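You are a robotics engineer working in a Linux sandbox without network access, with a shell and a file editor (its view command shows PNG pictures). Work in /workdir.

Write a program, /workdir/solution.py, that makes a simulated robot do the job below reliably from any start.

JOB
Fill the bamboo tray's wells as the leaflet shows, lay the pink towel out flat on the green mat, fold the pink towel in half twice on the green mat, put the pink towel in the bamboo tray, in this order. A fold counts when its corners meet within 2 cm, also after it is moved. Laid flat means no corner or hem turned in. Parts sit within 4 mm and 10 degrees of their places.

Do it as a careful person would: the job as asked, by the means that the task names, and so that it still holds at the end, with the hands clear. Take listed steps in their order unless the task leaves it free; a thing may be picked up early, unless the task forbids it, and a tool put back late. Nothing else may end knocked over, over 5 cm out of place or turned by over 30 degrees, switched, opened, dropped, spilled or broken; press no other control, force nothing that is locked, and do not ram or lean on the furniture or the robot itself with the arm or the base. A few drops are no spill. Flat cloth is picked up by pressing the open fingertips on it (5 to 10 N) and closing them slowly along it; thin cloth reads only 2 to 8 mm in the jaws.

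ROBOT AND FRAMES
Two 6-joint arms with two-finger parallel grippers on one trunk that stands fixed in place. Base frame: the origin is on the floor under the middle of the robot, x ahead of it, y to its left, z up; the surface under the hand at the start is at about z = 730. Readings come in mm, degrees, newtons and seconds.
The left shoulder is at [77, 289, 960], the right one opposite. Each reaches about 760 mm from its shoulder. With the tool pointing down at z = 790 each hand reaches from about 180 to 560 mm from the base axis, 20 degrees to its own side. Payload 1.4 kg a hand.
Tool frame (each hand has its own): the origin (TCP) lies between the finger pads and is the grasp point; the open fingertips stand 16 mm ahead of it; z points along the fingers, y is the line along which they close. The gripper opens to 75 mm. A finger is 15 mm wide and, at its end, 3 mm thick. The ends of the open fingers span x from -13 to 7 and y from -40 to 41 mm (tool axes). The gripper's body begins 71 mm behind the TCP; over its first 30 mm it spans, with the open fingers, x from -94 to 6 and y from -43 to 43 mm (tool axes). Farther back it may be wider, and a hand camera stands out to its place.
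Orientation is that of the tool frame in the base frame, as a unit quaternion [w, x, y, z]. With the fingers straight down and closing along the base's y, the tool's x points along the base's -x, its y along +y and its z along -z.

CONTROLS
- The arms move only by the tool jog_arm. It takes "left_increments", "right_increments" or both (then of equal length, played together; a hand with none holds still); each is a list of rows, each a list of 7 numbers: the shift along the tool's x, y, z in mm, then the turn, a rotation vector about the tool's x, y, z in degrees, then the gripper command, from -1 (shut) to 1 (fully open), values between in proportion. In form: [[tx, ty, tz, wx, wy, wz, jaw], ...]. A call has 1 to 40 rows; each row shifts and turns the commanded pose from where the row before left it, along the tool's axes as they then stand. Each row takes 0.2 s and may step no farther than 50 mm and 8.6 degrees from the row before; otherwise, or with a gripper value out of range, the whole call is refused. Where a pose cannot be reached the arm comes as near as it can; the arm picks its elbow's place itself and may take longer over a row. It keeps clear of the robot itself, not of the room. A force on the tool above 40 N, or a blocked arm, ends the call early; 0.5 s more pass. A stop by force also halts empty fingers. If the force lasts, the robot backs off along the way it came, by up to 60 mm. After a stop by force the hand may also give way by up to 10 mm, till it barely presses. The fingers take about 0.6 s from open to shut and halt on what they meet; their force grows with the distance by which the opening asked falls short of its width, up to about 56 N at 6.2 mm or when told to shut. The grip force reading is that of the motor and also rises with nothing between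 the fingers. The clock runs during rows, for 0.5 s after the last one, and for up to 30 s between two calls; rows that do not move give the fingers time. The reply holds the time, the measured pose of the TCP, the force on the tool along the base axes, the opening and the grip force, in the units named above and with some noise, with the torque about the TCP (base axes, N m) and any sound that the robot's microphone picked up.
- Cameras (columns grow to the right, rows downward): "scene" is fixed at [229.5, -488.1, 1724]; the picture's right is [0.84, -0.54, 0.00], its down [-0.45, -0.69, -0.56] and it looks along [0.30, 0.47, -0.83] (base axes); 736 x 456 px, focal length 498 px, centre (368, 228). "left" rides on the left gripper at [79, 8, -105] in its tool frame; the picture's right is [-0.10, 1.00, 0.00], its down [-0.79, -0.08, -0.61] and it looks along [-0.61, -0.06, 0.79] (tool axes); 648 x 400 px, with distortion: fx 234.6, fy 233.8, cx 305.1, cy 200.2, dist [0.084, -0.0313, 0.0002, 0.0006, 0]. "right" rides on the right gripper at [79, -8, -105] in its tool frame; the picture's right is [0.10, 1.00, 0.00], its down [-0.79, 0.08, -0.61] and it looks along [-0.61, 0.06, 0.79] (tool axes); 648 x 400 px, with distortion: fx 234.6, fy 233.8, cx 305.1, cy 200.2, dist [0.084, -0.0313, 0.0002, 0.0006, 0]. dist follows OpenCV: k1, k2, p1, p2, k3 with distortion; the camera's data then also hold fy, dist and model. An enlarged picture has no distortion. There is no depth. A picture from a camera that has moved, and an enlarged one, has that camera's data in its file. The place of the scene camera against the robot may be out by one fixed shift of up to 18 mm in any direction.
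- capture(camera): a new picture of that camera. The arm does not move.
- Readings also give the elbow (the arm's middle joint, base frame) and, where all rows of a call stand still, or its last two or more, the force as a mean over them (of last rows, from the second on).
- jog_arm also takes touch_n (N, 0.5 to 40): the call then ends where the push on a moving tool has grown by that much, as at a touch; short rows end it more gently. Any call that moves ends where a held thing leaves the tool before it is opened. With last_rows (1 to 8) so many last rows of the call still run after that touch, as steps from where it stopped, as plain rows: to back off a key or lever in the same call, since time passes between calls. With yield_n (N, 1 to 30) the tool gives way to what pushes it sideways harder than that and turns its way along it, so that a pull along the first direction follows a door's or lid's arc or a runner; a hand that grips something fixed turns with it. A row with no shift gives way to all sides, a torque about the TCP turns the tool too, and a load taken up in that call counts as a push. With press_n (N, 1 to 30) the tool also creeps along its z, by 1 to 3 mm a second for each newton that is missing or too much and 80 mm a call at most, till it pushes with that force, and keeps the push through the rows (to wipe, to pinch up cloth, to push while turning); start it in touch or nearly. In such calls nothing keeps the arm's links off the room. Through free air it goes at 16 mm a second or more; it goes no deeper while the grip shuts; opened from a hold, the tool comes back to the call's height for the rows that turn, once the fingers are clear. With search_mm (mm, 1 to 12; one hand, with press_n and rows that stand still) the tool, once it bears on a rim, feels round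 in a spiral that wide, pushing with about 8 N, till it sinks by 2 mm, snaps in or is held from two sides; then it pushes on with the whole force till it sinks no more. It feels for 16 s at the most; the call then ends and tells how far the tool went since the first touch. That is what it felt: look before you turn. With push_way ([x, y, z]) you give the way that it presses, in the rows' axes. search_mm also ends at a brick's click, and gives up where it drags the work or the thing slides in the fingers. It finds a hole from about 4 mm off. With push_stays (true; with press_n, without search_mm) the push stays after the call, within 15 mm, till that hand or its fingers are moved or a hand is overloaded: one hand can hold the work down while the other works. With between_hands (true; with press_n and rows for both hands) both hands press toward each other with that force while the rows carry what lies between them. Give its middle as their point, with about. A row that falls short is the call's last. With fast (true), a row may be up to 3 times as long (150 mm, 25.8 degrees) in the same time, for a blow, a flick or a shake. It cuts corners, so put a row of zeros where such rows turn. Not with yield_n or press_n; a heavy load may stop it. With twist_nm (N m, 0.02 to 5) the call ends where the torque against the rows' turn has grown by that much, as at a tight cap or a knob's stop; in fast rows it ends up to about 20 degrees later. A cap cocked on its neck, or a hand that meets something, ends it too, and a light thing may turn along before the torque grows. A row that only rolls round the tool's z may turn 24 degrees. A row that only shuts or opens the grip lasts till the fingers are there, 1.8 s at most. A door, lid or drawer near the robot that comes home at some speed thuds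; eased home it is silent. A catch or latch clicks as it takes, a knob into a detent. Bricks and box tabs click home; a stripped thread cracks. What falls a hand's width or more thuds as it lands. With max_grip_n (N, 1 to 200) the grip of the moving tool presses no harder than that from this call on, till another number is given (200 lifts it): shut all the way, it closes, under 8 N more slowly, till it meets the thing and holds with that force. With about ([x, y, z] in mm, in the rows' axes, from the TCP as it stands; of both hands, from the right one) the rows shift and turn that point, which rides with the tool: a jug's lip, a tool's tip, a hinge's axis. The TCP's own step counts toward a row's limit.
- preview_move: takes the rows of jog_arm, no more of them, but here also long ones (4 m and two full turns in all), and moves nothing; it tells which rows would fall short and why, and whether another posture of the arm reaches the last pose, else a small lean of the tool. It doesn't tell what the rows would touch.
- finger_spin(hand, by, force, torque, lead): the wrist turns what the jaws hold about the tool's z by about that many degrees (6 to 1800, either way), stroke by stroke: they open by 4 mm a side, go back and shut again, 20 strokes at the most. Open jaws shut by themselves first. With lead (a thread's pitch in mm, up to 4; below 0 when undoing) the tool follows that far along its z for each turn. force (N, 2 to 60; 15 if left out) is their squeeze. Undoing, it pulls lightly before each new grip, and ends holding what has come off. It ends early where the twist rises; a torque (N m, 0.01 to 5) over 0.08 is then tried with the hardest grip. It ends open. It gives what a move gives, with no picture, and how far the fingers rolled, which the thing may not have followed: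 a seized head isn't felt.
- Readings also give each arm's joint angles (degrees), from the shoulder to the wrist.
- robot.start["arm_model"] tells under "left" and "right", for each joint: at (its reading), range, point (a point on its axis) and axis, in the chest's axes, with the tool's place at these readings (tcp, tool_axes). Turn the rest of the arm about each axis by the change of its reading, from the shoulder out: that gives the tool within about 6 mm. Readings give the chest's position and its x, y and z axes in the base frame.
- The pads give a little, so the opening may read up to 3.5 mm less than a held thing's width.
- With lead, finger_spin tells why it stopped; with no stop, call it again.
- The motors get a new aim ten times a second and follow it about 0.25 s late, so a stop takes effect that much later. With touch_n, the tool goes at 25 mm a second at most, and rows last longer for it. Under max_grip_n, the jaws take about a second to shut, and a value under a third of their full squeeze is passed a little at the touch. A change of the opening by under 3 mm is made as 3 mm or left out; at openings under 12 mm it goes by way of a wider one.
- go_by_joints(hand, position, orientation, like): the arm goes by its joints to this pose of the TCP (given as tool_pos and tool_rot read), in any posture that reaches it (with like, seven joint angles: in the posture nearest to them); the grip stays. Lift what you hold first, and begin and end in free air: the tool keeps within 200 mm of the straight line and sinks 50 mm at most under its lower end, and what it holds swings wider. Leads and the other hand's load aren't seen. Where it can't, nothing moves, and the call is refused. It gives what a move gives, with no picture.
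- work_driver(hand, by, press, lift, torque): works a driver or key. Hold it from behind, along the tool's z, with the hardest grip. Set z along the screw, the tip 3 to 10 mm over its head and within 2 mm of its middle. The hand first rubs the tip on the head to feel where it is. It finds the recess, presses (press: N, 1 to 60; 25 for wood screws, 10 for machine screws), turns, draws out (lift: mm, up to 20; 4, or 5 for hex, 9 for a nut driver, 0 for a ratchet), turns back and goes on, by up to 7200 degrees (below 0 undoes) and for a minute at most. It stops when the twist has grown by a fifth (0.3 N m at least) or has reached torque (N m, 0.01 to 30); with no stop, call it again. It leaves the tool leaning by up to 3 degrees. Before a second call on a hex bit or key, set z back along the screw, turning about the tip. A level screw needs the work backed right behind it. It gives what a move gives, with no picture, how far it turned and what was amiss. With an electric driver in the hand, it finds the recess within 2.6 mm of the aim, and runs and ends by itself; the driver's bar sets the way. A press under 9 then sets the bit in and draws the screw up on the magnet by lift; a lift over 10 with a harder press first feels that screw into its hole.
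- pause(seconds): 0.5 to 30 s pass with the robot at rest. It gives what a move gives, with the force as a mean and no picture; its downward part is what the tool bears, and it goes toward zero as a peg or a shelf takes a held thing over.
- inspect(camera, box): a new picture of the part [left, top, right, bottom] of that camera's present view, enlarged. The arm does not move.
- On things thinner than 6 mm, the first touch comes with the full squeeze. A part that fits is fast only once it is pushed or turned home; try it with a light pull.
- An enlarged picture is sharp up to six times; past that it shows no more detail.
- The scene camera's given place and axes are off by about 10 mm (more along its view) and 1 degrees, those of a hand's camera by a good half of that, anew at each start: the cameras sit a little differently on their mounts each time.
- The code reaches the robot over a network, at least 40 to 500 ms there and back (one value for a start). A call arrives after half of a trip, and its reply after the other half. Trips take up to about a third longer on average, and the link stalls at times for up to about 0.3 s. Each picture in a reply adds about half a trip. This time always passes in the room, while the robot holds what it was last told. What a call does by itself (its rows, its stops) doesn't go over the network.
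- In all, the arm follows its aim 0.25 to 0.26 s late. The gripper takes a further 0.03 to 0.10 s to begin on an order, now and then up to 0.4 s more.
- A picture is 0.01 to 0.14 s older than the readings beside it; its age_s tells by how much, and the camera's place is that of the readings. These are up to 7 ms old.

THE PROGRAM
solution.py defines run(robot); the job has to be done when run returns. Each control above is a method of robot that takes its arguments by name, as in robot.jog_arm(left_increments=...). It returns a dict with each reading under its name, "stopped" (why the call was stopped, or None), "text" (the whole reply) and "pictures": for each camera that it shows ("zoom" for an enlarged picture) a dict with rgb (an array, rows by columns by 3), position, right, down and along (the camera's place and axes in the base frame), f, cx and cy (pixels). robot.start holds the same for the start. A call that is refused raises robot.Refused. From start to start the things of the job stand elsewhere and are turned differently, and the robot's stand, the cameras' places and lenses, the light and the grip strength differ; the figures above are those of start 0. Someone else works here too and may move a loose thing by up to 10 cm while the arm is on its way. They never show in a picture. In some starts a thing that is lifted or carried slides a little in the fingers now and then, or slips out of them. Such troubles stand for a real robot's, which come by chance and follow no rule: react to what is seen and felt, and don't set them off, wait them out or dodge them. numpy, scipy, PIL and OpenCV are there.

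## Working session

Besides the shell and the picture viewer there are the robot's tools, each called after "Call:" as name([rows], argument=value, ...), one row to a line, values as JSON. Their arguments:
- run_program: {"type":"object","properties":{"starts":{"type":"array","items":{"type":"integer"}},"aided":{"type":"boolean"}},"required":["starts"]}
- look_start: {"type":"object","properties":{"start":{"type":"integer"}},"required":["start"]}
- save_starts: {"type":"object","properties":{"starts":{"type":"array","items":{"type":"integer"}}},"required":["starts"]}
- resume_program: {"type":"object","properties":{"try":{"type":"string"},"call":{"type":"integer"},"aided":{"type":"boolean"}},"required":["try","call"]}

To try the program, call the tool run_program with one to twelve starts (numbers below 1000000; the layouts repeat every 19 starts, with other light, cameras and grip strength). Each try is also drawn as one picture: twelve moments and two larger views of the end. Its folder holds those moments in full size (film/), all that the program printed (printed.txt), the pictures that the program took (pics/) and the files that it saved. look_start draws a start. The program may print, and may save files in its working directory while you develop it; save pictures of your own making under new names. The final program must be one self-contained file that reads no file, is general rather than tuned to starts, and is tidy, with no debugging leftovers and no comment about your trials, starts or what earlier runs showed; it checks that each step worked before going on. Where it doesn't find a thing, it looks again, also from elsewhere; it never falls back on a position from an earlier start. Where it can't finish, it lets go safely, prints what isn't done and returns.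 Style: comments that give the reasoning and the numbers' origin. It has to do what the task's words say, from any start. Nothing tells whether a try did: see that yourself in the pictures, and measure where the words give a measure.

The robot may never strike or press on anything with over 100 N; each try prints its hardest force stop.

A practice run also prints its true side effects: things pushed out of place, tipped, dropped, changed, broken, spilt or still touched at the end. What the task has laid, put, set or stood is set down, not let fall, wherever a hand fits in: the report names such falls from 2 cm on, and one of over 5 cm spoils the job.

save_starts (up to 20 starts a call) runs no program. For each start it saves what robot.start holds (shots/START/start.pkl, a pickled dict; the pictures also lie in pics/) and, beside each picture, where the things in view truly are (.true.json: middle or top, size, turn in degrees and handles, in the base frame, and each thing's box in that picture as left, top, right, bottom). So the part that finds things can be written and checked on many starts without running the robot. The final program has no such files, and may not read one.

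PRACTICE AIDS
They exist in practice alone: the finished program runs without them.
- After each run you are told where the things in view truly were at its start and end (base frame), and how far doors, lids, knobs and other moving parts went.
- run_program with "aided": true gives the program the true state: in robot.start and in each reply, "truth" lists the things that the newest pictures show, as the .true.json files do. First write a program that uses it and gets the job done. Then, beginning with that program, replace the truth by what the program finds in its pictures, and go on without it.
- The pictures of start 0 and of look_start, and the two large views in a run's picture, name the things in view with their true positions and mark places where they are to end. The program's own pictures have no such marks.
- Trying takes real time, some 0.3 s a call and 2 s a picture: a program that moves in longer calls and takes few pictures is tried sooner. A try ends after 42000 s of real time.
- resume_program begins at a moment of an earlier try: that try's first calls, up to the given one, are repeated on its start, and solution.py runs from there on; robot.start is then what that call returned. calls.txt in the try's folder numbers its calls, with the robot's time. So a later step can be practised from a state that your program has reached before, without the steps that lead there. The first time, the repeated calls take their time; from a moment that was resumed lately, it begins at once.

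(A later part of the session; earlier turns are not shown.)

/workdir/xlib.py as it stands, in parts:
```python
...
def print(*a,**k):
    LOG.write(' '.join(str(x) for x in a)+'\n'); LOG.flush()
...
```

Call:
run_program(starts=[213,214,215,216,217,218,219,220,221,222,223,224], aided=false)

```text
start 213: the program ran to its end; ended at 625 s after 362 calls; force stops 0; side effects: none; picture: runs/115_start213/film.png
truly, at the start (base frame, mm): base coat bottle middle [378.0, -283.0, 772.0], turned -175.0 degrees; colour coat bottle middle [422.0, -214.0, 772.0], turned -175.0 degrees; gloss coat bottle middle [466.0, -145.0, 772.0], turned -175.0 degrees; nail oil bottle middle [478.0, -279.0, 772.0], turned -175.0 degrees; sanding block middle [368.0, -149.0, 772.0], turned -175.0 degrees; pink towel middle [493.0, 240.0, 751.0], its own corners [[572.0, 317.0, 733.0], [453.0, 256.0, 732.0], [382.0, 179.0, 733.0], [642.0, 247.0, 733.0]], 29% lying open; green mat top [510.0, 15.0, 730.0], turned 90.0 degrees; bamboo tray top [423.0, -218.0, 735.0], turned -175.0 degrees; bamboo tray middle [425.0, -244.0, 743.0], turned -175.0 degrees; swatch stick middle [474.0, -518.0, 748.0], turned 89.0 degrees; swatch stick middle [508.0, -518.0, 748.0], turned 90.0 degrees; swatch stick middle [541.0, -518.0, 748.0], turned 91.0 degrees
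truly, at the end (base frame, mm): base coat bottle middle [514.0, -373.0, 775.0], turned -175.0 degrees; colour coat bottle middle [474.0, -376.0, 775.0], turned -175.0 degrees; gloss coat bottle middle [434.0, -380.0, 775.0], turned -175.0 degrees; nail oil bottle middle [395.0, -384.0, 775.0], turned -175.0 degrees; sanding block middle [357.0, -387.0, 775.0], turned -175.0 degrees; pink towel middle [425.0, -226.0, 748.0], its own corners [[504.0, -317.0, 743.0], [504.0, -316.0, 749.0], [501.0, -310.0, 755.0], [497.0, -317.0, 738.0]], 26% lying open; green mat top [510.0, 15.0, 730.0], turned 90.0 degrees; bamboo tray top [423.0, -218.0, 735.0], turned -175.0 degrees; bamboo tray middle [425.0, -244.0, 743.0], turned -175.0 degrees; swatch stick middle [474.0, -518.0, 748.0], turned 89.0 degrees; swatch stick middle [508.0, -518.0, 748.0], turned 90.0 degrees; swatch stick middle [541.0, -518.0, 748.0], turned 91.0 degrees; stick rest middle [560.0, -520.0, 737.0], turned -90.0 degrees; swatch stick middle [579.0, -518.0, 748.0], turned 89.0 degrees; swatch stick middle [613.0, -518.0, 748.0], turned 90.0 degrees
The towel lies flat.
It is folded once.
It is folded twice.
In the tray, the corners are 8 mm apart.
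The job is done.

start 214: the program ran to its end; ended at 1112 s after 507 calls; force stops 0; side effects: none; picture: runs/115_start214/film.png
truly, at the start (base frame, mm): base coat bottle middle [461.0, -335.0, 772.0], turned -175.0 degrees; colour coat bottle middle [506.0, -266.0, 772.0], turned -175.0 degrees; gloss coat bottle middle [550.0, -197.0, 772.0], turned -175.0 degrees; nail oil bottle middle [561.0, -332.0, 772.0], turned -175.0 degrees; sanding block middle [452.0, -200.0, 772.0], turned -175.0 degrees; pink towel middle [548.0, 156.0, 753.0], its own corners [[587.0, 258.0, 733.0], [492.0, 160.0, 733.0], [445.0, 90.0, 733.0], [692.0, 205.0, 734.0]], 28% lying open; green mat top [560.0, -35.0, 730.0], turned 90.0 degrees; bamboo tray top [506.0, -270.0, 735.0], turned -175.0 degrees; swatch stick middle [524.0, -568.0, 748.0], turned 89.0 degrees; bamboo tray middle [508.0, -296.0, 743.0], turned -175.0 degrees; swatch stick middle [558.0, -568.0, 748.0], turned 90.0 degrees; swatch stick middle [591.0, -568.0, 748.0], turned 91.0 degrees; stick rest middle [610.0, -570.0, 737.0], turned -90.0 degrees
truly, at the end (base frame, mm): base coat bottle middle [598.0, -425.0, 775.0], turned -175.0 degrees; colour coat bottle middle [558.0, -429.0, 775.0], turned -175.0 degrees; gloss coat bottle middle [518.0, -432.0, 775.0], turned -174.0 degrees; nail oil bottle middle [477.0, -435.0, 775.0], turned -175.0 degrees; sanding block middle [440.0, -439.0, 775.0], turned -175.0 degrees; pink towel middle [524.0, -280.0, 746.0], its own corners [[590.0, -381.0, 750.0], [597.0, -376.0, 748.0], [599.0, -368.0, 738.0], [585.0, -366.0, 760.0]], 26% lying open; green mat top [560.0, -35.0, 730.0], turned 90.0 degrees; bamboo tray top [506.0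, -270.0, 735.0], turned -175.0 degrees; bamboo tray middle [508.0, -296.0, 743.0], turned -175.0 degrees; swatch stick middle [524.0, -568.0, 748.0], turned 89.0 degrees; swatch stick middle [558.0, -568.0, 748.0], turned 90.0 degrees; swatch stick middle [591.0, -568.0, 748.0], turned 91.0 degrees
The towel lies flat.
It is folded once.
The towel lies flat.
It is folded once.
It is folded twice.
In the tray, the corners are 17 mm apart.
The job is done.

start 215: the program ran to its end; ended at 2413 s after 998 calls; force stops 0; side effects: none; picture: runs/115_start215/film.png
truly, at the start (base frame, mm): base coat bottle middle [535.0, -405.0, 772.0], turned -90.0 degrees; colour coat bottle middle [470.0, -355.0, 772.0], turned -90.0 degrees; gloss coat bottle middle [405.0, -305.0, 772.0], turned -90.0 degrees; nail oil bottle middle [540.0, -305.0, 772.0], turned -90.0 degrees; sanding block middle [400.0, -403.0, 772.0], turned -90.0 degrees; pink towel middle [584.0, 148.0, 753.0], its own corners [[656.0, 228.0, 733.0], [540.0, 166.0, 733.0], [472.0, 119.0, 733.0], [735.0, 155.0, 733.0]], 28% lying open; green mat top [610.0, -35.0, 730.0], turned 90.0 degrees; bamboo tray top [473.0, -355.0, 735.0], turned -90.0 degrees; bamboo tray middle [500.0, -355.0, 743.0], turned -90.0 degrees; swatch stick middle [574.0, -568.0, 748.0], turned 89.0 degrees
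truly, at the end (base frame, mm): base coat bottle middle [636.0, -278.0, 775.0], turned -90.0 degrees; colour coat bottle middle [638.0, -317.0, 775.0], turned -90.0 degrees; gloss coat bottle middle [637.0, -357.0, 775.0], turned -91.0 degrees; nail oil bottle middle [637.0, -397.0, 775.0], turned -93.0 degrees; sanding block middle [636.0, -435.0, 775.0], turned -90.0 degrees; pink towel middle [497.0, -350.0, 747.0], its own corners [[591.0, -284.0, 738.0], [588.0, -286.0, 756.0], [592.0, -280.0, 750.0], [595.0, -276.0, 745.0]], 26% lying open; green mat top [610.0, -35.0, 730.0], turned 90.0 degrees; bamboo tray top [474.0, -355.0, 735.0], turned -90.0 degrees; bamboo tray middle [500.0, -355.0, 743.0], turned -90.0 degrees; swatch stick middle [574.0, -568.0, 748.0], turned 89.0 degrees
The towel lies flat.
It is folded once.
It is folded twice.
The towel lies flat.
It is folded once.
It is folded twice.
In the tray, not all corners can be seen.
The towel lies flat.
It is folded once.
It is folded twice.
The towel lies flat.
It is folded once.
It is folded twice.
In the tray, the corners are 13 mm apart.
The job is done.

start 216: the program ran to its end; ended at 863 s after 444 calls; force stops 0; side effects: none; picture: runs/115_start216/film.png
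truly, at the start (base frame, mm): base coat bottle middle [501.0, -246.0, 772.0], turned -76.0 degrees; colour coat bottle middle [426.0, -213.0, 772.0], turned -76.0 degrees; gloss coat bottle middle [351.0, -181.0, 772.0], turned -76.0 degrees; nail oil bottle middle [481.0, -147.0, 772.0], turned -76.0 degrees; sanding block middle [370.0, -277.0, 772.0], turned -76.0 degrees; pink towel middle [501.0, 300.0, 754.0], its own corners [[580.0, 366.0, 733.0], [452.0, 322.0, 733.0], [381.0, 274.0, 733.0], [647.0, 277.0, 737.0]], 26% lying open; green mat top [560.0, 65.0, 730.0], turned 90.0 degrees; bamboo tray top [429.0, -212.0, 735.0], turned -76.0 degrees; swatch stick middle [524.0, -468.0, 748.0], turned 89.0 degrees; swatch stick middle [558.0, -468.0, 748.0], turned 90.0 degrees; swatch stick middle [592.0, -468.0, 748.0], turned 91.0 degrees; bamboo tray middle [455.0, -206.0, 743.0], turned -76.0 degrees; stick rest middle [610.0, -470.0, 737.0], turned -90.0 degrees; swatch stick middle [629.0, -468.0, 748.0], turned 89.0 degrees; fan stand middle [575.0, -685.0, 762.0], turned -90.0 degrees
truly, at the end (base frame, mm): base coat bottle middle [567.0, -97.0, 775.0], turned -76.0 degrees; colour coat bottle middle [578.0, -136.0, 775.0], turned -78.0 degrees; gloss coat bottle middle [588.0, -175.0, 775.0], turned -76.0 degrees; nail oil bottle middle [598.0, -212.0, 775.0], turned -76.0 degrees; sanding block middle [607.0, -250.0, 775.0], turned -76.0 degrees; pink towel middle [444.0, -206.0, 747.0], its own corners [[518.0, -118.0, 756.0], [514.0, -121.0, 738.0], [519.0, -113.0, 742.0], [523.0, -112.0, 749.0]], 27% lying open; green mat top [560.0, 65.0, 730.0], turned 90.0 degrees; bamboo tray top [429.0, -212.0, 735.0], turned -76.0 degrees; swatch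 stick middle [524.0, -468.0, 748.0], turned 89.0 degrees; swatch stick middle [558.0, -468.0, 748.0], turned 90.0 degrees; bamboo tray middle [455.0, -206.0, 743.0], turned -76.0 degrees; swatch stick middle [592.0, -468.0, 748.0], turned 91.0 degrees; stick rest middle [610.0, -470.0, 737.0], turned -90.0 degrees; swatch stick middle [629.0, -468.0, 748.0], turned 89.0 degrees
The towel lies flat.
It is folded once.
The towel lies flat.
It is folded once.
It is folded twice.
In the tray, the corners are 9 mm apart.
The job is done.

start 217: the program ran to its end; ended at 769 s after 410 calls; force stops 0; side effects: none; picture: runs/115_start217/film.png
truly, at the start (base frame, mm): base coat bottle middle [435.0, -128.0, 772.0], turned 161.0 degrees; colour coat bottle middle [504.0, -83.0, 772.0], turned 161.0 degrees; gloss coat bottle middle [572.0, -37.0, 772.0], turned 161.0 degrees; nail oil bottle middle [528.0, -165.0, 772.0], turned 161.0 degrees; sanding block middle [481.0, -1.0, 772.0], turned 161.0 degrees; pink towel middle [535.0, 327.0, 752.0], its own corners [[610.0, 407.0, 733.0], [486.0, 353.0, 734.0], [418.0, 314.0, 733.0], [691.0, 312.0, 734.0]], 29% lying open; green mat top [560.0, 115.0, 730.0], turned 90.0 degrees; bamboo tray top [503.0, -86.0, 735.0], turned 161.0 degrees; swatch stick middle [524.0, -418.0, 748.0], turned 89.0 degrees; swatch stick middle [558.0, -418.0, 748.0], turned 90.0 degrees; swatch stick middle [591.0, -418.0, 748.0], turned 91.0 degrees; stick rest middle [610.0, -420.0, 737.0], turned -90.0 degrees; swatch stick middle [629.0, -418.0, 748.0], turned 89.0 degrees; bamboo tray middle [494.0, -111.0, 743.0], turned 161.0 degrees; fan stand middle [575.0, -635.0, 762.0], turned -90.0 degrees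; swatch stick middle [663.0, -418.0, 748.0], turned 90.0 degrees
truly, at the end (base frame, mm): base coat bottle middle [523.0, -266.0, 775.0], turned 161.0 degrees; colour coat bottle middle [485.0, -252.0, 775.0], turned 161.0 degrees; gloss coat bottle middle [447.0, -240.0, 775.0], turned 161.0 degrees; nail oil bottle middle [411.0, -227.0, 775.0], turned 163.0 degrees; sanding block middle [374.0, -214.0, 775.0], turned 161.0 degrees; pink towel middle [504.0, -101.0, 748.0], its own corners [[518.0, -215.0, 754.0], [503.0, -215.0, 738.0], [507.0, -225.0, 743.0], [515.0, -223.0, 747.0]], 26% lying open; green mat top [560.0, 115.0, 730.0], turned 90.0 degrees; bamboo tray top [503.0, -86.0, 735.0], turned 161.0 degrees; swatch stick middle [524.0, -418.0, 748.0], turned 89.0 degrees; swatch stick middle [558.0, -418.0, 748.0], turned 90.0 degrees; swatch stick middle [591.0, -418.0, 748.0], turned 91.0 degrees; bamboo tray middle [494.0, -111.0, 743.0], turned 161.0 degrees; stick rest middle [610.0, -420.0, 737.0], turned -90.0 degrees; swatch stick middle [629.0, -418.0, 748.0], turned 89.0 degrees
The towel lies flat.
It is folded once.
The towel lies flat.
It is folded once.
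It is folded twice.
In the tray, the corners are 14 mm apart.
The job is done.

start 218: the program ran to its end; ended at 38 s after 27 calls; force stops 0; side effects: none; picture: runs/115_start218/film.png
truly, at the start (base frame, mm): base coat bottle middle [435.0, -355.0, 772.0], turned -90.0 degrees; colour coat bottle middle [370.0, -305.0, 772.0], turned -90.0 degrees; gloss coat bottle middle [305.0, -255.0, 772.0], turned -90.0 degrees; nail oil bottle middle [440.0, -255.0, 772.0], turned -90.0 degrees; sanding block middle [300.0, -353.0, 772.0], turned -90.0 degrees; pink towel middle [430.0, 200.0, 755.0], its own corners [[479.0, 296.0, 733.0], [383.0, 202.0, 733.0], [327.0, 128.0, 733.0], [563.0, 257.0, 733.0]], 27% lying open; green mat top [510.0, 15.0, 730.0], turned 90.0 degrees; bamboo tray top [373.0, -305.0, 735.0], turned -90.0 degrees; swatch stick middle [474.0, -518.0, 748.0], turned 89.0 degrees; swatch stick middle [508.0, -518.0, 748.0], turned 90.0 degrees; bamboo tray middle [400.0, -305.0, 743.0], turned -90.0 degrees; swatch stick middle [541.0, -518.0, 748.0], turned 91.0 degrees; stick rest middle [560.0, -520.0, 737.0], turned -90.0 degrees; swatch stick middle [579.0, -518.0, 748.0], turned 89.0 degrees
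truly, at the end (base frame, mm): base coat bottle middle [435.0, -355.0, 772.0], turned -90.0 degrees; colour coat bottle middle [370.0, -305.0, 772.0], turned -90.0 degrees; gloss coat bottle middle [305.0, -255.0, 772.0], turned -90.0 degrees; nail oil bottle middle [440.0, -255.0, 772.0], turned -90.0 degrees; sanding block middle [300.0, -353.0, 772.0], turned -90.0 degrees; pink towel middle [430.0, 200.0, 755.0], its own corners [[479.0, 296.0, 733.0], [383.0, 202.0, 733.0], [327.0, 128.0, 733.0], [563.0, 257.0, 733.0]], 27% lying open; green mat top [510.0, 15.0, 730.0], turned 90.0 degrees; bamboo tray top [373.0, -305.0, 735.0], turned -90.0 degrees; bamboo tray middle [400.0, -305.0, 743.0], turned -90.0 degrees; swatch stick middle [474.0, -518.0, 748.0], turned 89.0 degrees; swatch stick middle [508.0, -518.0, 748.0], turned 90.0 degrees; swatch stick middle [541.0, -518.0, 748.0], turned 91.0 degrees; stick rest middle [560.0, -520.0, 737.0], turned -90.0 degrees; swatch stick middle [579.0, -518.0, 748.0], turned 89.0 degrees; swatch stick middle [613.0, -518.0, 748.0], turned 90.0 degrees
Not done: the wells are not all filled, and the towel is not folded and in the tray (the fingertips, the mat or the tray could not be made out).

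start 219: the program ran to its end; ended at 1628 s after 701 calls; force stops 0; side effects: none; picture: runs/115_start219/film.png
truly, at the start (base frame, mm): base coat bottle middle [385.0, -305.0, 772.0], turned -90.0 degrees; colour coat bottle middle [320.0, -255.0, 772.0], turned -90.0 degrees; gloss coat bottle middle [255.0, -205.0, 772.0], turned -90.0 degrees; nail oil bottle middle [390.0, -205.0, 772.0], turned -90.0 degrees; sanding block middle [250.0, -303.0, 772.0], turned -90.0 degrees; pink towel middle [464.0, 267.0, 753.0], its own corners [[515.0, 359.0, 733.0], [412.0, 275.0, 733.0], [356.0, 193.0, 733.0], [628.0, 304.0, 733.0]], 31% lying open; green mat top [460.0, 65.0, 730.0], turned 90.0 degrees; bamboo tray top [323.0, -255.0, 735.0], turned -90.0 degrees; bamboo tray middle [350.0, -255.0, 743.0], turned -90.0 degrees; leaflet middle [680.0, 59.0, 863.0], turned -105.0 degrees; swatch stick middle [424.0, -468.0, 748.0], turned 89.0 degrees; swatch stick middle [458.0, -468.0, 748.0], turned 90.0 degrees; swatch stick middle [491.0, -468.0, 748.0], turned 91.0 degrees
truly, at the end (base frame, mm): base coat bottle middle [485.0, -178.0, 775.0], turned -90.0 degrees; colour coat bottle middle [486.0, -218.0, 775.0], turned -90.0 degrees; gloss coat bottle middle [486.0, -258.0, 775.0], turned -90.0 degrees; nail oil bottle middle [486.0, -298.0, 775.0], turned -90.0 degrees; sanding block middle [485.0, -336.0, 775.0], turned -90.0 degrees; pink towel middle [341.0, -260.0, 747.0], its own corners [[423.0, -189.0, 756.0], [435.0, -196.0, 738.0], [439.0, -190.0, 743.0], [443.0, -187.0, 749.0]], 26% lying open; green mat top [460.0, 65.0, 730.0], turned 90.0 degrees; bamboo tray top [324.0, -255.0, 735.0], turned -90.0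 degrees; swatch stick middle [424.0, -468.0, 748.0], turned 89.0 degrees; bamboo tray middle [350.0, -255.0, 743.0], turned -90.0 degrees; swatch stick middle [458.0, -468.0, 748.0], turned 90.0 degrees; swatch stick middle [491.0, -468.0, 748.0], turned 91.0 degrees; stick rest middle [510.0, -470.0, 737.0], turned -90.0 degrees; swatch stick middle [529.0, -468.0, 748.0], turned 89.0 degrees; swatch stick middle [563.0, -468.0, 748.0], turned 90.0 degrees; swatch stick middle [596.0, -468.0, 748.0], turned 91.0 degrees
The towel lies flat.
It is folded once.
It is folded twice.
In the tray, the corners are 19 mm apart.
The towel lies flat.
It is folded once.
It is folded twice.
In the tray, the corners are 19 mm apart.
The job is done.

start 220: the program ran to its end; ended at 904 s after 441 calls; force stops 0; side effects: none; picture: runs/115_start220/film.png
truly, at the start (base frame, mm): base coat bottle middle [435.0, -255.0, 772.0], turned -90.0 degrees; colour coat bottle middle [370.0, -205.0, 772.0], turned -90.0 degrees; gloss coat bottle middle [305.0, -155.0, 772.0], turned -90.0 degrees; nail oil bottle middle [440.0, -155.0, 772.0], turned -90.0 degrees; sanding block middle [300.0, -253.0, 772.0], turned -90.0 degrees; pink towel middle [481.0, 291.0, 751.0], its own corners [[549.0, 379.0, 733.0], [456.0, 306.0, 733.0], [372.0, 226.0, 734.0], [632.0, 309.0, 739.0]], 30% lying open; green mat top [510.0, 115.0, 730.0], turned 90.0 degrees; bamboo tray top [374.0, -205.0, 735.0], turned -90.0 degrees; bamboo tray middle [400.0, -205.0, 743.0], turned -90.0 degrees; swatch stick middle [474.0, -418.0, 748.0], turned 89.0 degrees; swatch stick middle [508.0, -418.0, 748.0], turned 90.0 degrees; swatch stick middle [542.0, -418.0, 748.0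], turned 91.0 degrees
truly, at the end (base frame, mm): base coat bottle middle [535.0, -127.0, 775.0], turned -86.0 degrees; colour coat bottle middle [537.0, -168.0, 775.0], turned -90.0 degrees; gloss coat bottle middle [537.0, -207.0, 775.0], turned -90.0 degrees; nail oil bottle middle [537.0, -247.0, 775.0], turned -90.0 degrees; sanding block middle [536.0, -286.0, 775.0], turned -90.0 degrees; pink towel middle [391.0, -198.0, 750.0], its own corners [[472.0, -130.0, 773.0], [483.0, -144.0, 738.0], [486.0, -131.0, 751.0], [485.0, -127.0, 761.0]], 25% lying open; green mat top [510.0, 115.0, 730.0], turned 90.0 degrees; bamboo tray top [374.0, -205.0, 735.0], turned -90.0 degrees; swatch stick middle [474.0, -418.0, 748.0], turned 89.0 degrees; swatch stick middle [508.0, -418.0, 748.0], turned 90.0 degrees; bamboo tray middle [400.0, -205.0, 743.0], turned -90.0 degrees; swatch stick middle [542.0, -418.0, 748.0], turned 91.0 degrees; stick rest middle [560.0, -420.0, 737.0], turned -90.0 degrees; swatch stick middle [579.0, -418.0, 748.0], turned 89.0 degrees; swatch stick middle [613.0, -418.0, 748.0], turned 90.0 degrees; fan stand middle [525.0, -635.0, 762.0], turned -90.0 degrees
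The towel lies flat.
It is folded once.
The towel lies flat.
It is folded once.
It is folded twice.
In the tray, the corners are 15 mm apart.
The job is done.

start 221: the program ran to its end; ended at 2235 s after 956 calls; force stops 0; side effects: none; picture: runs/115_start221/film.png
truly, at the start (base frame, mm): base coat bottle middle [448.0, -383.0, 772.0], turned -88.0 degrees; colour coat bottle middle [381.0, -336.0, 772.0], turned -88.0 degrees; gloss coat bottle middle [314.0, -289.0, 772.0], turned -88.0 degrees; nail oil bottle middle [449.0, -283.0, 772.0], turned -88.0 degrees; sanding block middle [313.0, -387.0, 772.0], turned -88.0 degrees; pink towel middle [432.0, 149.0, 752.0], its own corners [[501.0, 236.0, 733.0], [386.0, 165.0, 733.0], [324.0, 108.0, 734.0], [585.0, 154.0, 733.0]], 28% lying open; green mat top [510.0, -35.0, 730.0], turned 90.0 degrees; bamboo tray top [385.0, -336.0, 735.0], turned -88.0 degrees; swatch stick middle [474.0, -568.0, 748.0], turned 89.0 degrees; bamboo tray middle [411.0, -335.0, 743.0], turned -88.0 degrees; swatch stick middle [508.0, -568.0, 748.0], turned 90.0 degrees; swatch stick middle [541.0, -568.0, 748.0], turned 91.0 degrees; stick rest middle [560.0, -570.0, 737.0], turned -90.0 degrees; swatch stick middle [579.0, -568.0, 748.0], turned 89.0 degrees
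truly, at the end (base frame, mm): base coat bottle middle [545.0, -251.0, 775.0], turned -88.0 degrees; colour coat bottle middle [544.0, -291.0, 775.0], turned -88.0 degrees; gloss coat bottle middle [548.0, -331.0, 775.0], turned -86.0 degrees; nail oil bottle middle [550.0, -372.0, 775.0], turned -88.0 degrees; sanding block middle [550.0, -410.0, 775.0], turned -88.0 degrees; pink towel middle [396.0, -333.0, 747.0], its own corners [[479.0, -254.0, 741.0], [487.0, -249.0, 745.0], [474.0, -255.0, 755.0], [487.0, -264.0, 738.0]], 27% lying open; green mat top [510.0, -35.0, 730.0], turned 90.0 degrees; bamboo tray top [384.0, -336.0, 735.0], turned -88.0 degrees; bamboo tray middle [411.0, -335.0, 743.0], turned -88.0 degrees; swatch stick middle [474.0, -568.0, 748.0], turned 89.0 degrees; swatch stick middle [508.0, -568.0, 748.0], turned 90.0 degrees; swatch stick middle [541.0, -568.0, 748.0], turned 91.0 degrees; stick rest middle [560.0, -570.0, 737.0], turned -90.0 degrees; swatch stick middle [579.0, -568.0, 748.0], turned 89.0 degrees
The towel lies flat.
It is folded once.
The towel lies flat.
It is folded once.
It is folded twice.
The towel lies flat.
It is folded once.
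It is folded twice.
In the tray, the corners are 15 mm apart.
The job is done.

start 222: the program ran to its end; ended at 1505 s after 640 calls; force stops 0; side effects: none; picture: runs/115_start222/film.png
truly, at the start (base frame, mm): base coat bottle middle [385.0, -305.0, 772.0], turned -90.0 degrees; colour coat bottle middle [320.0, -255.0, 772.0], turned -90.0 degrees; gloss coat bottle middle [255.0, -205.0, 772.0], turned -90.0 degrees; nail oil bottle middle [390.0, -205.0, 772.0], turned -90.0 degrees; sanding block middle [250.0, -303.0, 772.0], turned -90.0 degrees; pink towel middle [364.0, 247.0, 754.0], its own corners [[390.0, 349.0, 733.0], [308.0, 241.0, 733.0], [270.0, 169.0, 733.0], [502.0, 301.0, 733.0]], 26% lying open; green mat top [460.0, 65.0, 730.0], turned 90.0 degrees; bamboo tray top [324.0, -255.0, 735.0], turned -90.0 degrees; bamboo tray middle [350.0, -255.0, 743.0], turned -90.0 degrees; leaflet middle [680.0, -93.0, 863.0], turned -82.0 degrees; swatch stick middle [424.0, -468.0, 748.0], turned 89.0 degrees; swatch stick middle [458.0, -468.0, 748.0], turned 90.0 degrees; swatch stick middle [492.0, -468.0, 748.0], turned 91.0 degrees; swatch stick middle [529.0, -468.0, 748.0], turned 89.0 degrees
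truly, at the end (base frame, mm): base coat bottle middle [487.0, -177.0, 775.0], turned -90.0 degrees; colour coat bottle middle [487.0, -217.0, 775.0], turned -90.0 degrees; gloss coat bottle middle [485.0, -258.0, 775.0], turned -90.0 degrees; nail oil bottle middle [487.0, -297.0, 775.0], turned -90.0 degrees; sanding block middle [485.0, -335.0, 775.0], turned -90.0 degrees; pink towel middle [336.0, -255.0, 748.0], its own corners [[421.0, -186.0, 757.0], [431.0, -195.0, 738.0], [421.0, -179.0, 739.0], [435.0, -183.0, 748.0]], 26% lying open; green mat top [460.0, 65.0, 730.0], turned 90.0 degrees; bamboo tray top [324.0, -255.0, 735.0], turned -90.0 degrees; swatch stick middle [424.0, -468.0, 748.0], turned 89.0 degrees; bamboo tray middle [350.0, -255.0, 743.0], turned -90.0 degrees; swatch stick middle [458.0, -468.0, 748.0], turned 90.0 degrees; swatch stick middle [492.0, -468.0, 748.0], turned 91.0 degrees; stick rest middle [510.0, -470.0, 737.0], turned -90.0 degrees; swatch stick middle [529.0, -468.0, 748.0], turned 89.0 degrees; swatch stick middle [563.0, -468.0, 748.0], turned 90.0 degrees; swatch stick middle [597.0, -468.0, 748.0], turned 91.0 degrees
The towel lies flat.
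It is folded once.
The towel lies flat.
It is folded once.
It is folded twice.
In the tray, the corners are 14 mm apart.
The job is done.

start 223: the program ran to its end; ended at 4893 s after 2206 calls; force stops 0; side effects: none; picture: runs/115_start223/film.png
truly, at the start (base frame, mm): base coat bottle middle [435.0, -205.0, 772.0], turned -90.0 degrees; colour coat bottle middle [370.0, -155.0, 772.0], turned -90.0 degrees; gloss coat bottle middle [305.0, -105.0, 772.0], turned -90.0 degrees; nail oil bottle middle [440.0, -105.0, 772.0], turned -90.0 degrees; sanding block middle [300.0, -203.0, 772.0], turned -90.0 degrees; pink towel middle [470.0, 363.0, 754.0], its own corners [[526.0, 454.0, 733.0], [417.0, 374.0, 733.0], [367.0, 295.0, 733.0], [621.0, 391.0, 733.0]], 28% lying open; green mat top [510.0, 165.0, 730.0], turned 90.0 degrees; bamboo tray top [374.0, -155.0, 735.0], turned -90.0 degrees; swatch stick middle [474.0, -368.0, 748.0], turned 89.0 degrees; swatch stick middle [508.0, -368.0, 748.0], turned 90.0 degrees; swatch stick middle [542.0, -368.0, 748.0], turned 91.0 degrees; stick rest middle [560.0, -370.0, 737.0], turned -90.0 degrees; swatch stick middle [579.0, -368.0, 748.0], turned 89.0 degrees; fan stand middle [525.0, -585.0, 762.0], turned -90.0 degrees; bamboo tray middle [400.0, -155.0, 743.0], turned -90.0 degrees; swatch stick middle [613.0, -368.0, 748.0], turned 90.0 degrees
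truly, at the end (base frame, mm): base coat bottle middle [537.0, -76.0, 775.0], turned -90.0 degrees; colour coat bottle middle [537.0, -117.0, 775.0], turned -89.0 degrees; gloss coat bottle middle [537.0, -157.0, 775.0], turned -90.0 degrees; nail oil bottle middle [537.0, -197.0, 775.0], turned -87.0 degrees; sanding block middle [535.0, -235.0, 775.0], turned -90.0 degrees; pink towel middle [388.0, -151.0, 747.0], its own corners [[494.0, -86.0, 747.0], [488.0, -79.0, 742.0], [478.0, -86.0, 738.0], [480.0, -89.0, 757.0]], 27% lying open; green mat top [510.0, 165.0, 730.0], turned 90.0 degrees; bamboo tray top [374.0, -155.0, 735.0], turned -90.0 degrees; swatch stick middle [474.0, -368.0, 748.0], turned 89.0 degrees; swatch stick middle [508.0, -368.0, 748.0], turned 90.0 degrees; swatch stick middle [542.0, -368.0, 748.0], turned 91.0 degrees; bamboo tray middle [400.0, -155.0, 743.0], turned -90.0 degrees; stick rest middle [560.0, -370.0, 737.0], turned -90.0 degrees; swatch stick middle [579.0, -368.0, 748.0], turned 89.0 degrees; fan stand middle [525.0, -585.0, 762.0], turned -90.0 degrees; swatch stick middle [613.0, -368.0, 748.0], turned 90.0 degrees
The towel lies flat.
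It is folded once.
The towel lies flat.
It is folded once.
A move was broken off (the way is out of the right arm's reach); the next look shows what has come of it.
The towel lies flat.
It is folded once.
The towel lies flat.
It is folded once.
The towel lies flat.
It is folded once.
It is folded twice.
In the tray, the corners are 21 mm apart.
The towel lies flat.
It is folded once.
It is folded twice.
In the tray, the corners are 15 mm apart.
The job is done.

start 224: the program ran to its end; ended at 3441 s after 1559 calls; force stops 0; side effects: none; picture: runs/115_start224/film.png
truly, at the start (base frame, mm): base coat bottle middle [435.0, -405.0, 772.0], turned -90.0 degrees; colour coat bottle middle [370.0, -355.0, 772.0], turned -90.0 degrees; gloss coat bottle middle [305.0, -305.0, 772.0], turned -90.0 degrees; nail oil bottle middle [440.0, -305.0, 772.0], turned -90.0 degrees; sanding block middle [300.0, -403.0, 772.0], turned -90.0 degrees; pink towel middle [484.0, 207.0, 755.0], its own corners [[554.0, 289.0, 733.0], [438.0, 221.0, 733.0], [368.0, 155.0, 733.0], [628.0, 228.0, 733.0]], 26% lying open; green mat top [510.0, -35.0, 730.0], turned 90.0 degrees; bamboo tray top [373.0, -355.0, 735.0], turned -90.0 degrees; bamboo tray middle [400.0, -355.0, 743.0], turned -90.0 degrees; swatch stick middle [474.0, -568.0, 748.0], turned 89.0 degrees; swatch stick middle [508.0, -568.0, 748.0], turned 90.0 degrees; swatch stick middle [541.0, -568.0, 748.0], turned 91.0 degrees; leaflet middle [738.0, -121.0, 863.0], turned -105.0 degrees; swatch stick middle [579.0, -568.0, 748.0], turned 89.0 degrees; stick rest middle [560.0, -570.0, 737.0], turned -90.0 degrees; swatch stick middle [613.0, -568.0, 748.0], turned 90.0 degrees
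truly, at the end (base frame, mm): base coat bottle middle [536.0, -278.0, 775.0], turned -90.0 degrees; colour coat bottle middle [537.0, -317.0, 775.0], turned -90.0 degrees; gloss coat bottle middle [537.0, -357.0, 775.0], turned -90.0 degrees; nail oil bottle middle [536.0, -398.0, 775.0], turned -90.0 degrees; sanding block middle [535.0, -436.0, 775.0], turned -90.0 degrees; pink towel middle [383.0, -352.0, 747.0], its own corners [[483.0, -291.0, 738.0], [478.0, -294.0, 761.0], [485.0, -288.0, 750.0], [490.0, -288.0, 744.0]], 26% lying open; green mat top [510.0, -35.0, 730.0], turned 90.0 degrees; bamboo tray top [373.0, -355.0, 735.0], turned -90.0 degrees; bamboo tray middle [400.0, -355.0, 743.0], turned -90.0 degrees; swatch stick middle [474.0, -568.0, 748.0], turned 89.0 degrees; swatch stick middle [508.0, -568.0, 748.0], turned 90.0 degrees; swatch stick middle [541.0, -568.0, 748.0], turned 91.0 degrees; stick rest middle [560.0, -570.0, 737.0], turned -90.0 degrees; swatch stick middle [579.0, -568.0, 748.0], turned 89.0 degrees
The towel lies flat.
It is folded once.
The towel lies flat.
It is folded once.
The towel lies flat.
It is folded once.
The towel lies flat.
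It is folded once.
The towel lies flat.
It is folded once.
The towel lies flat.
It is folded once.
It is folded twice.
In the tray, the corners are 24 mm apart.
The towel lies flat.
It is folded once.
It is folded twice.
In the tray, the corners are 15 mm apart.
The job is done.
```

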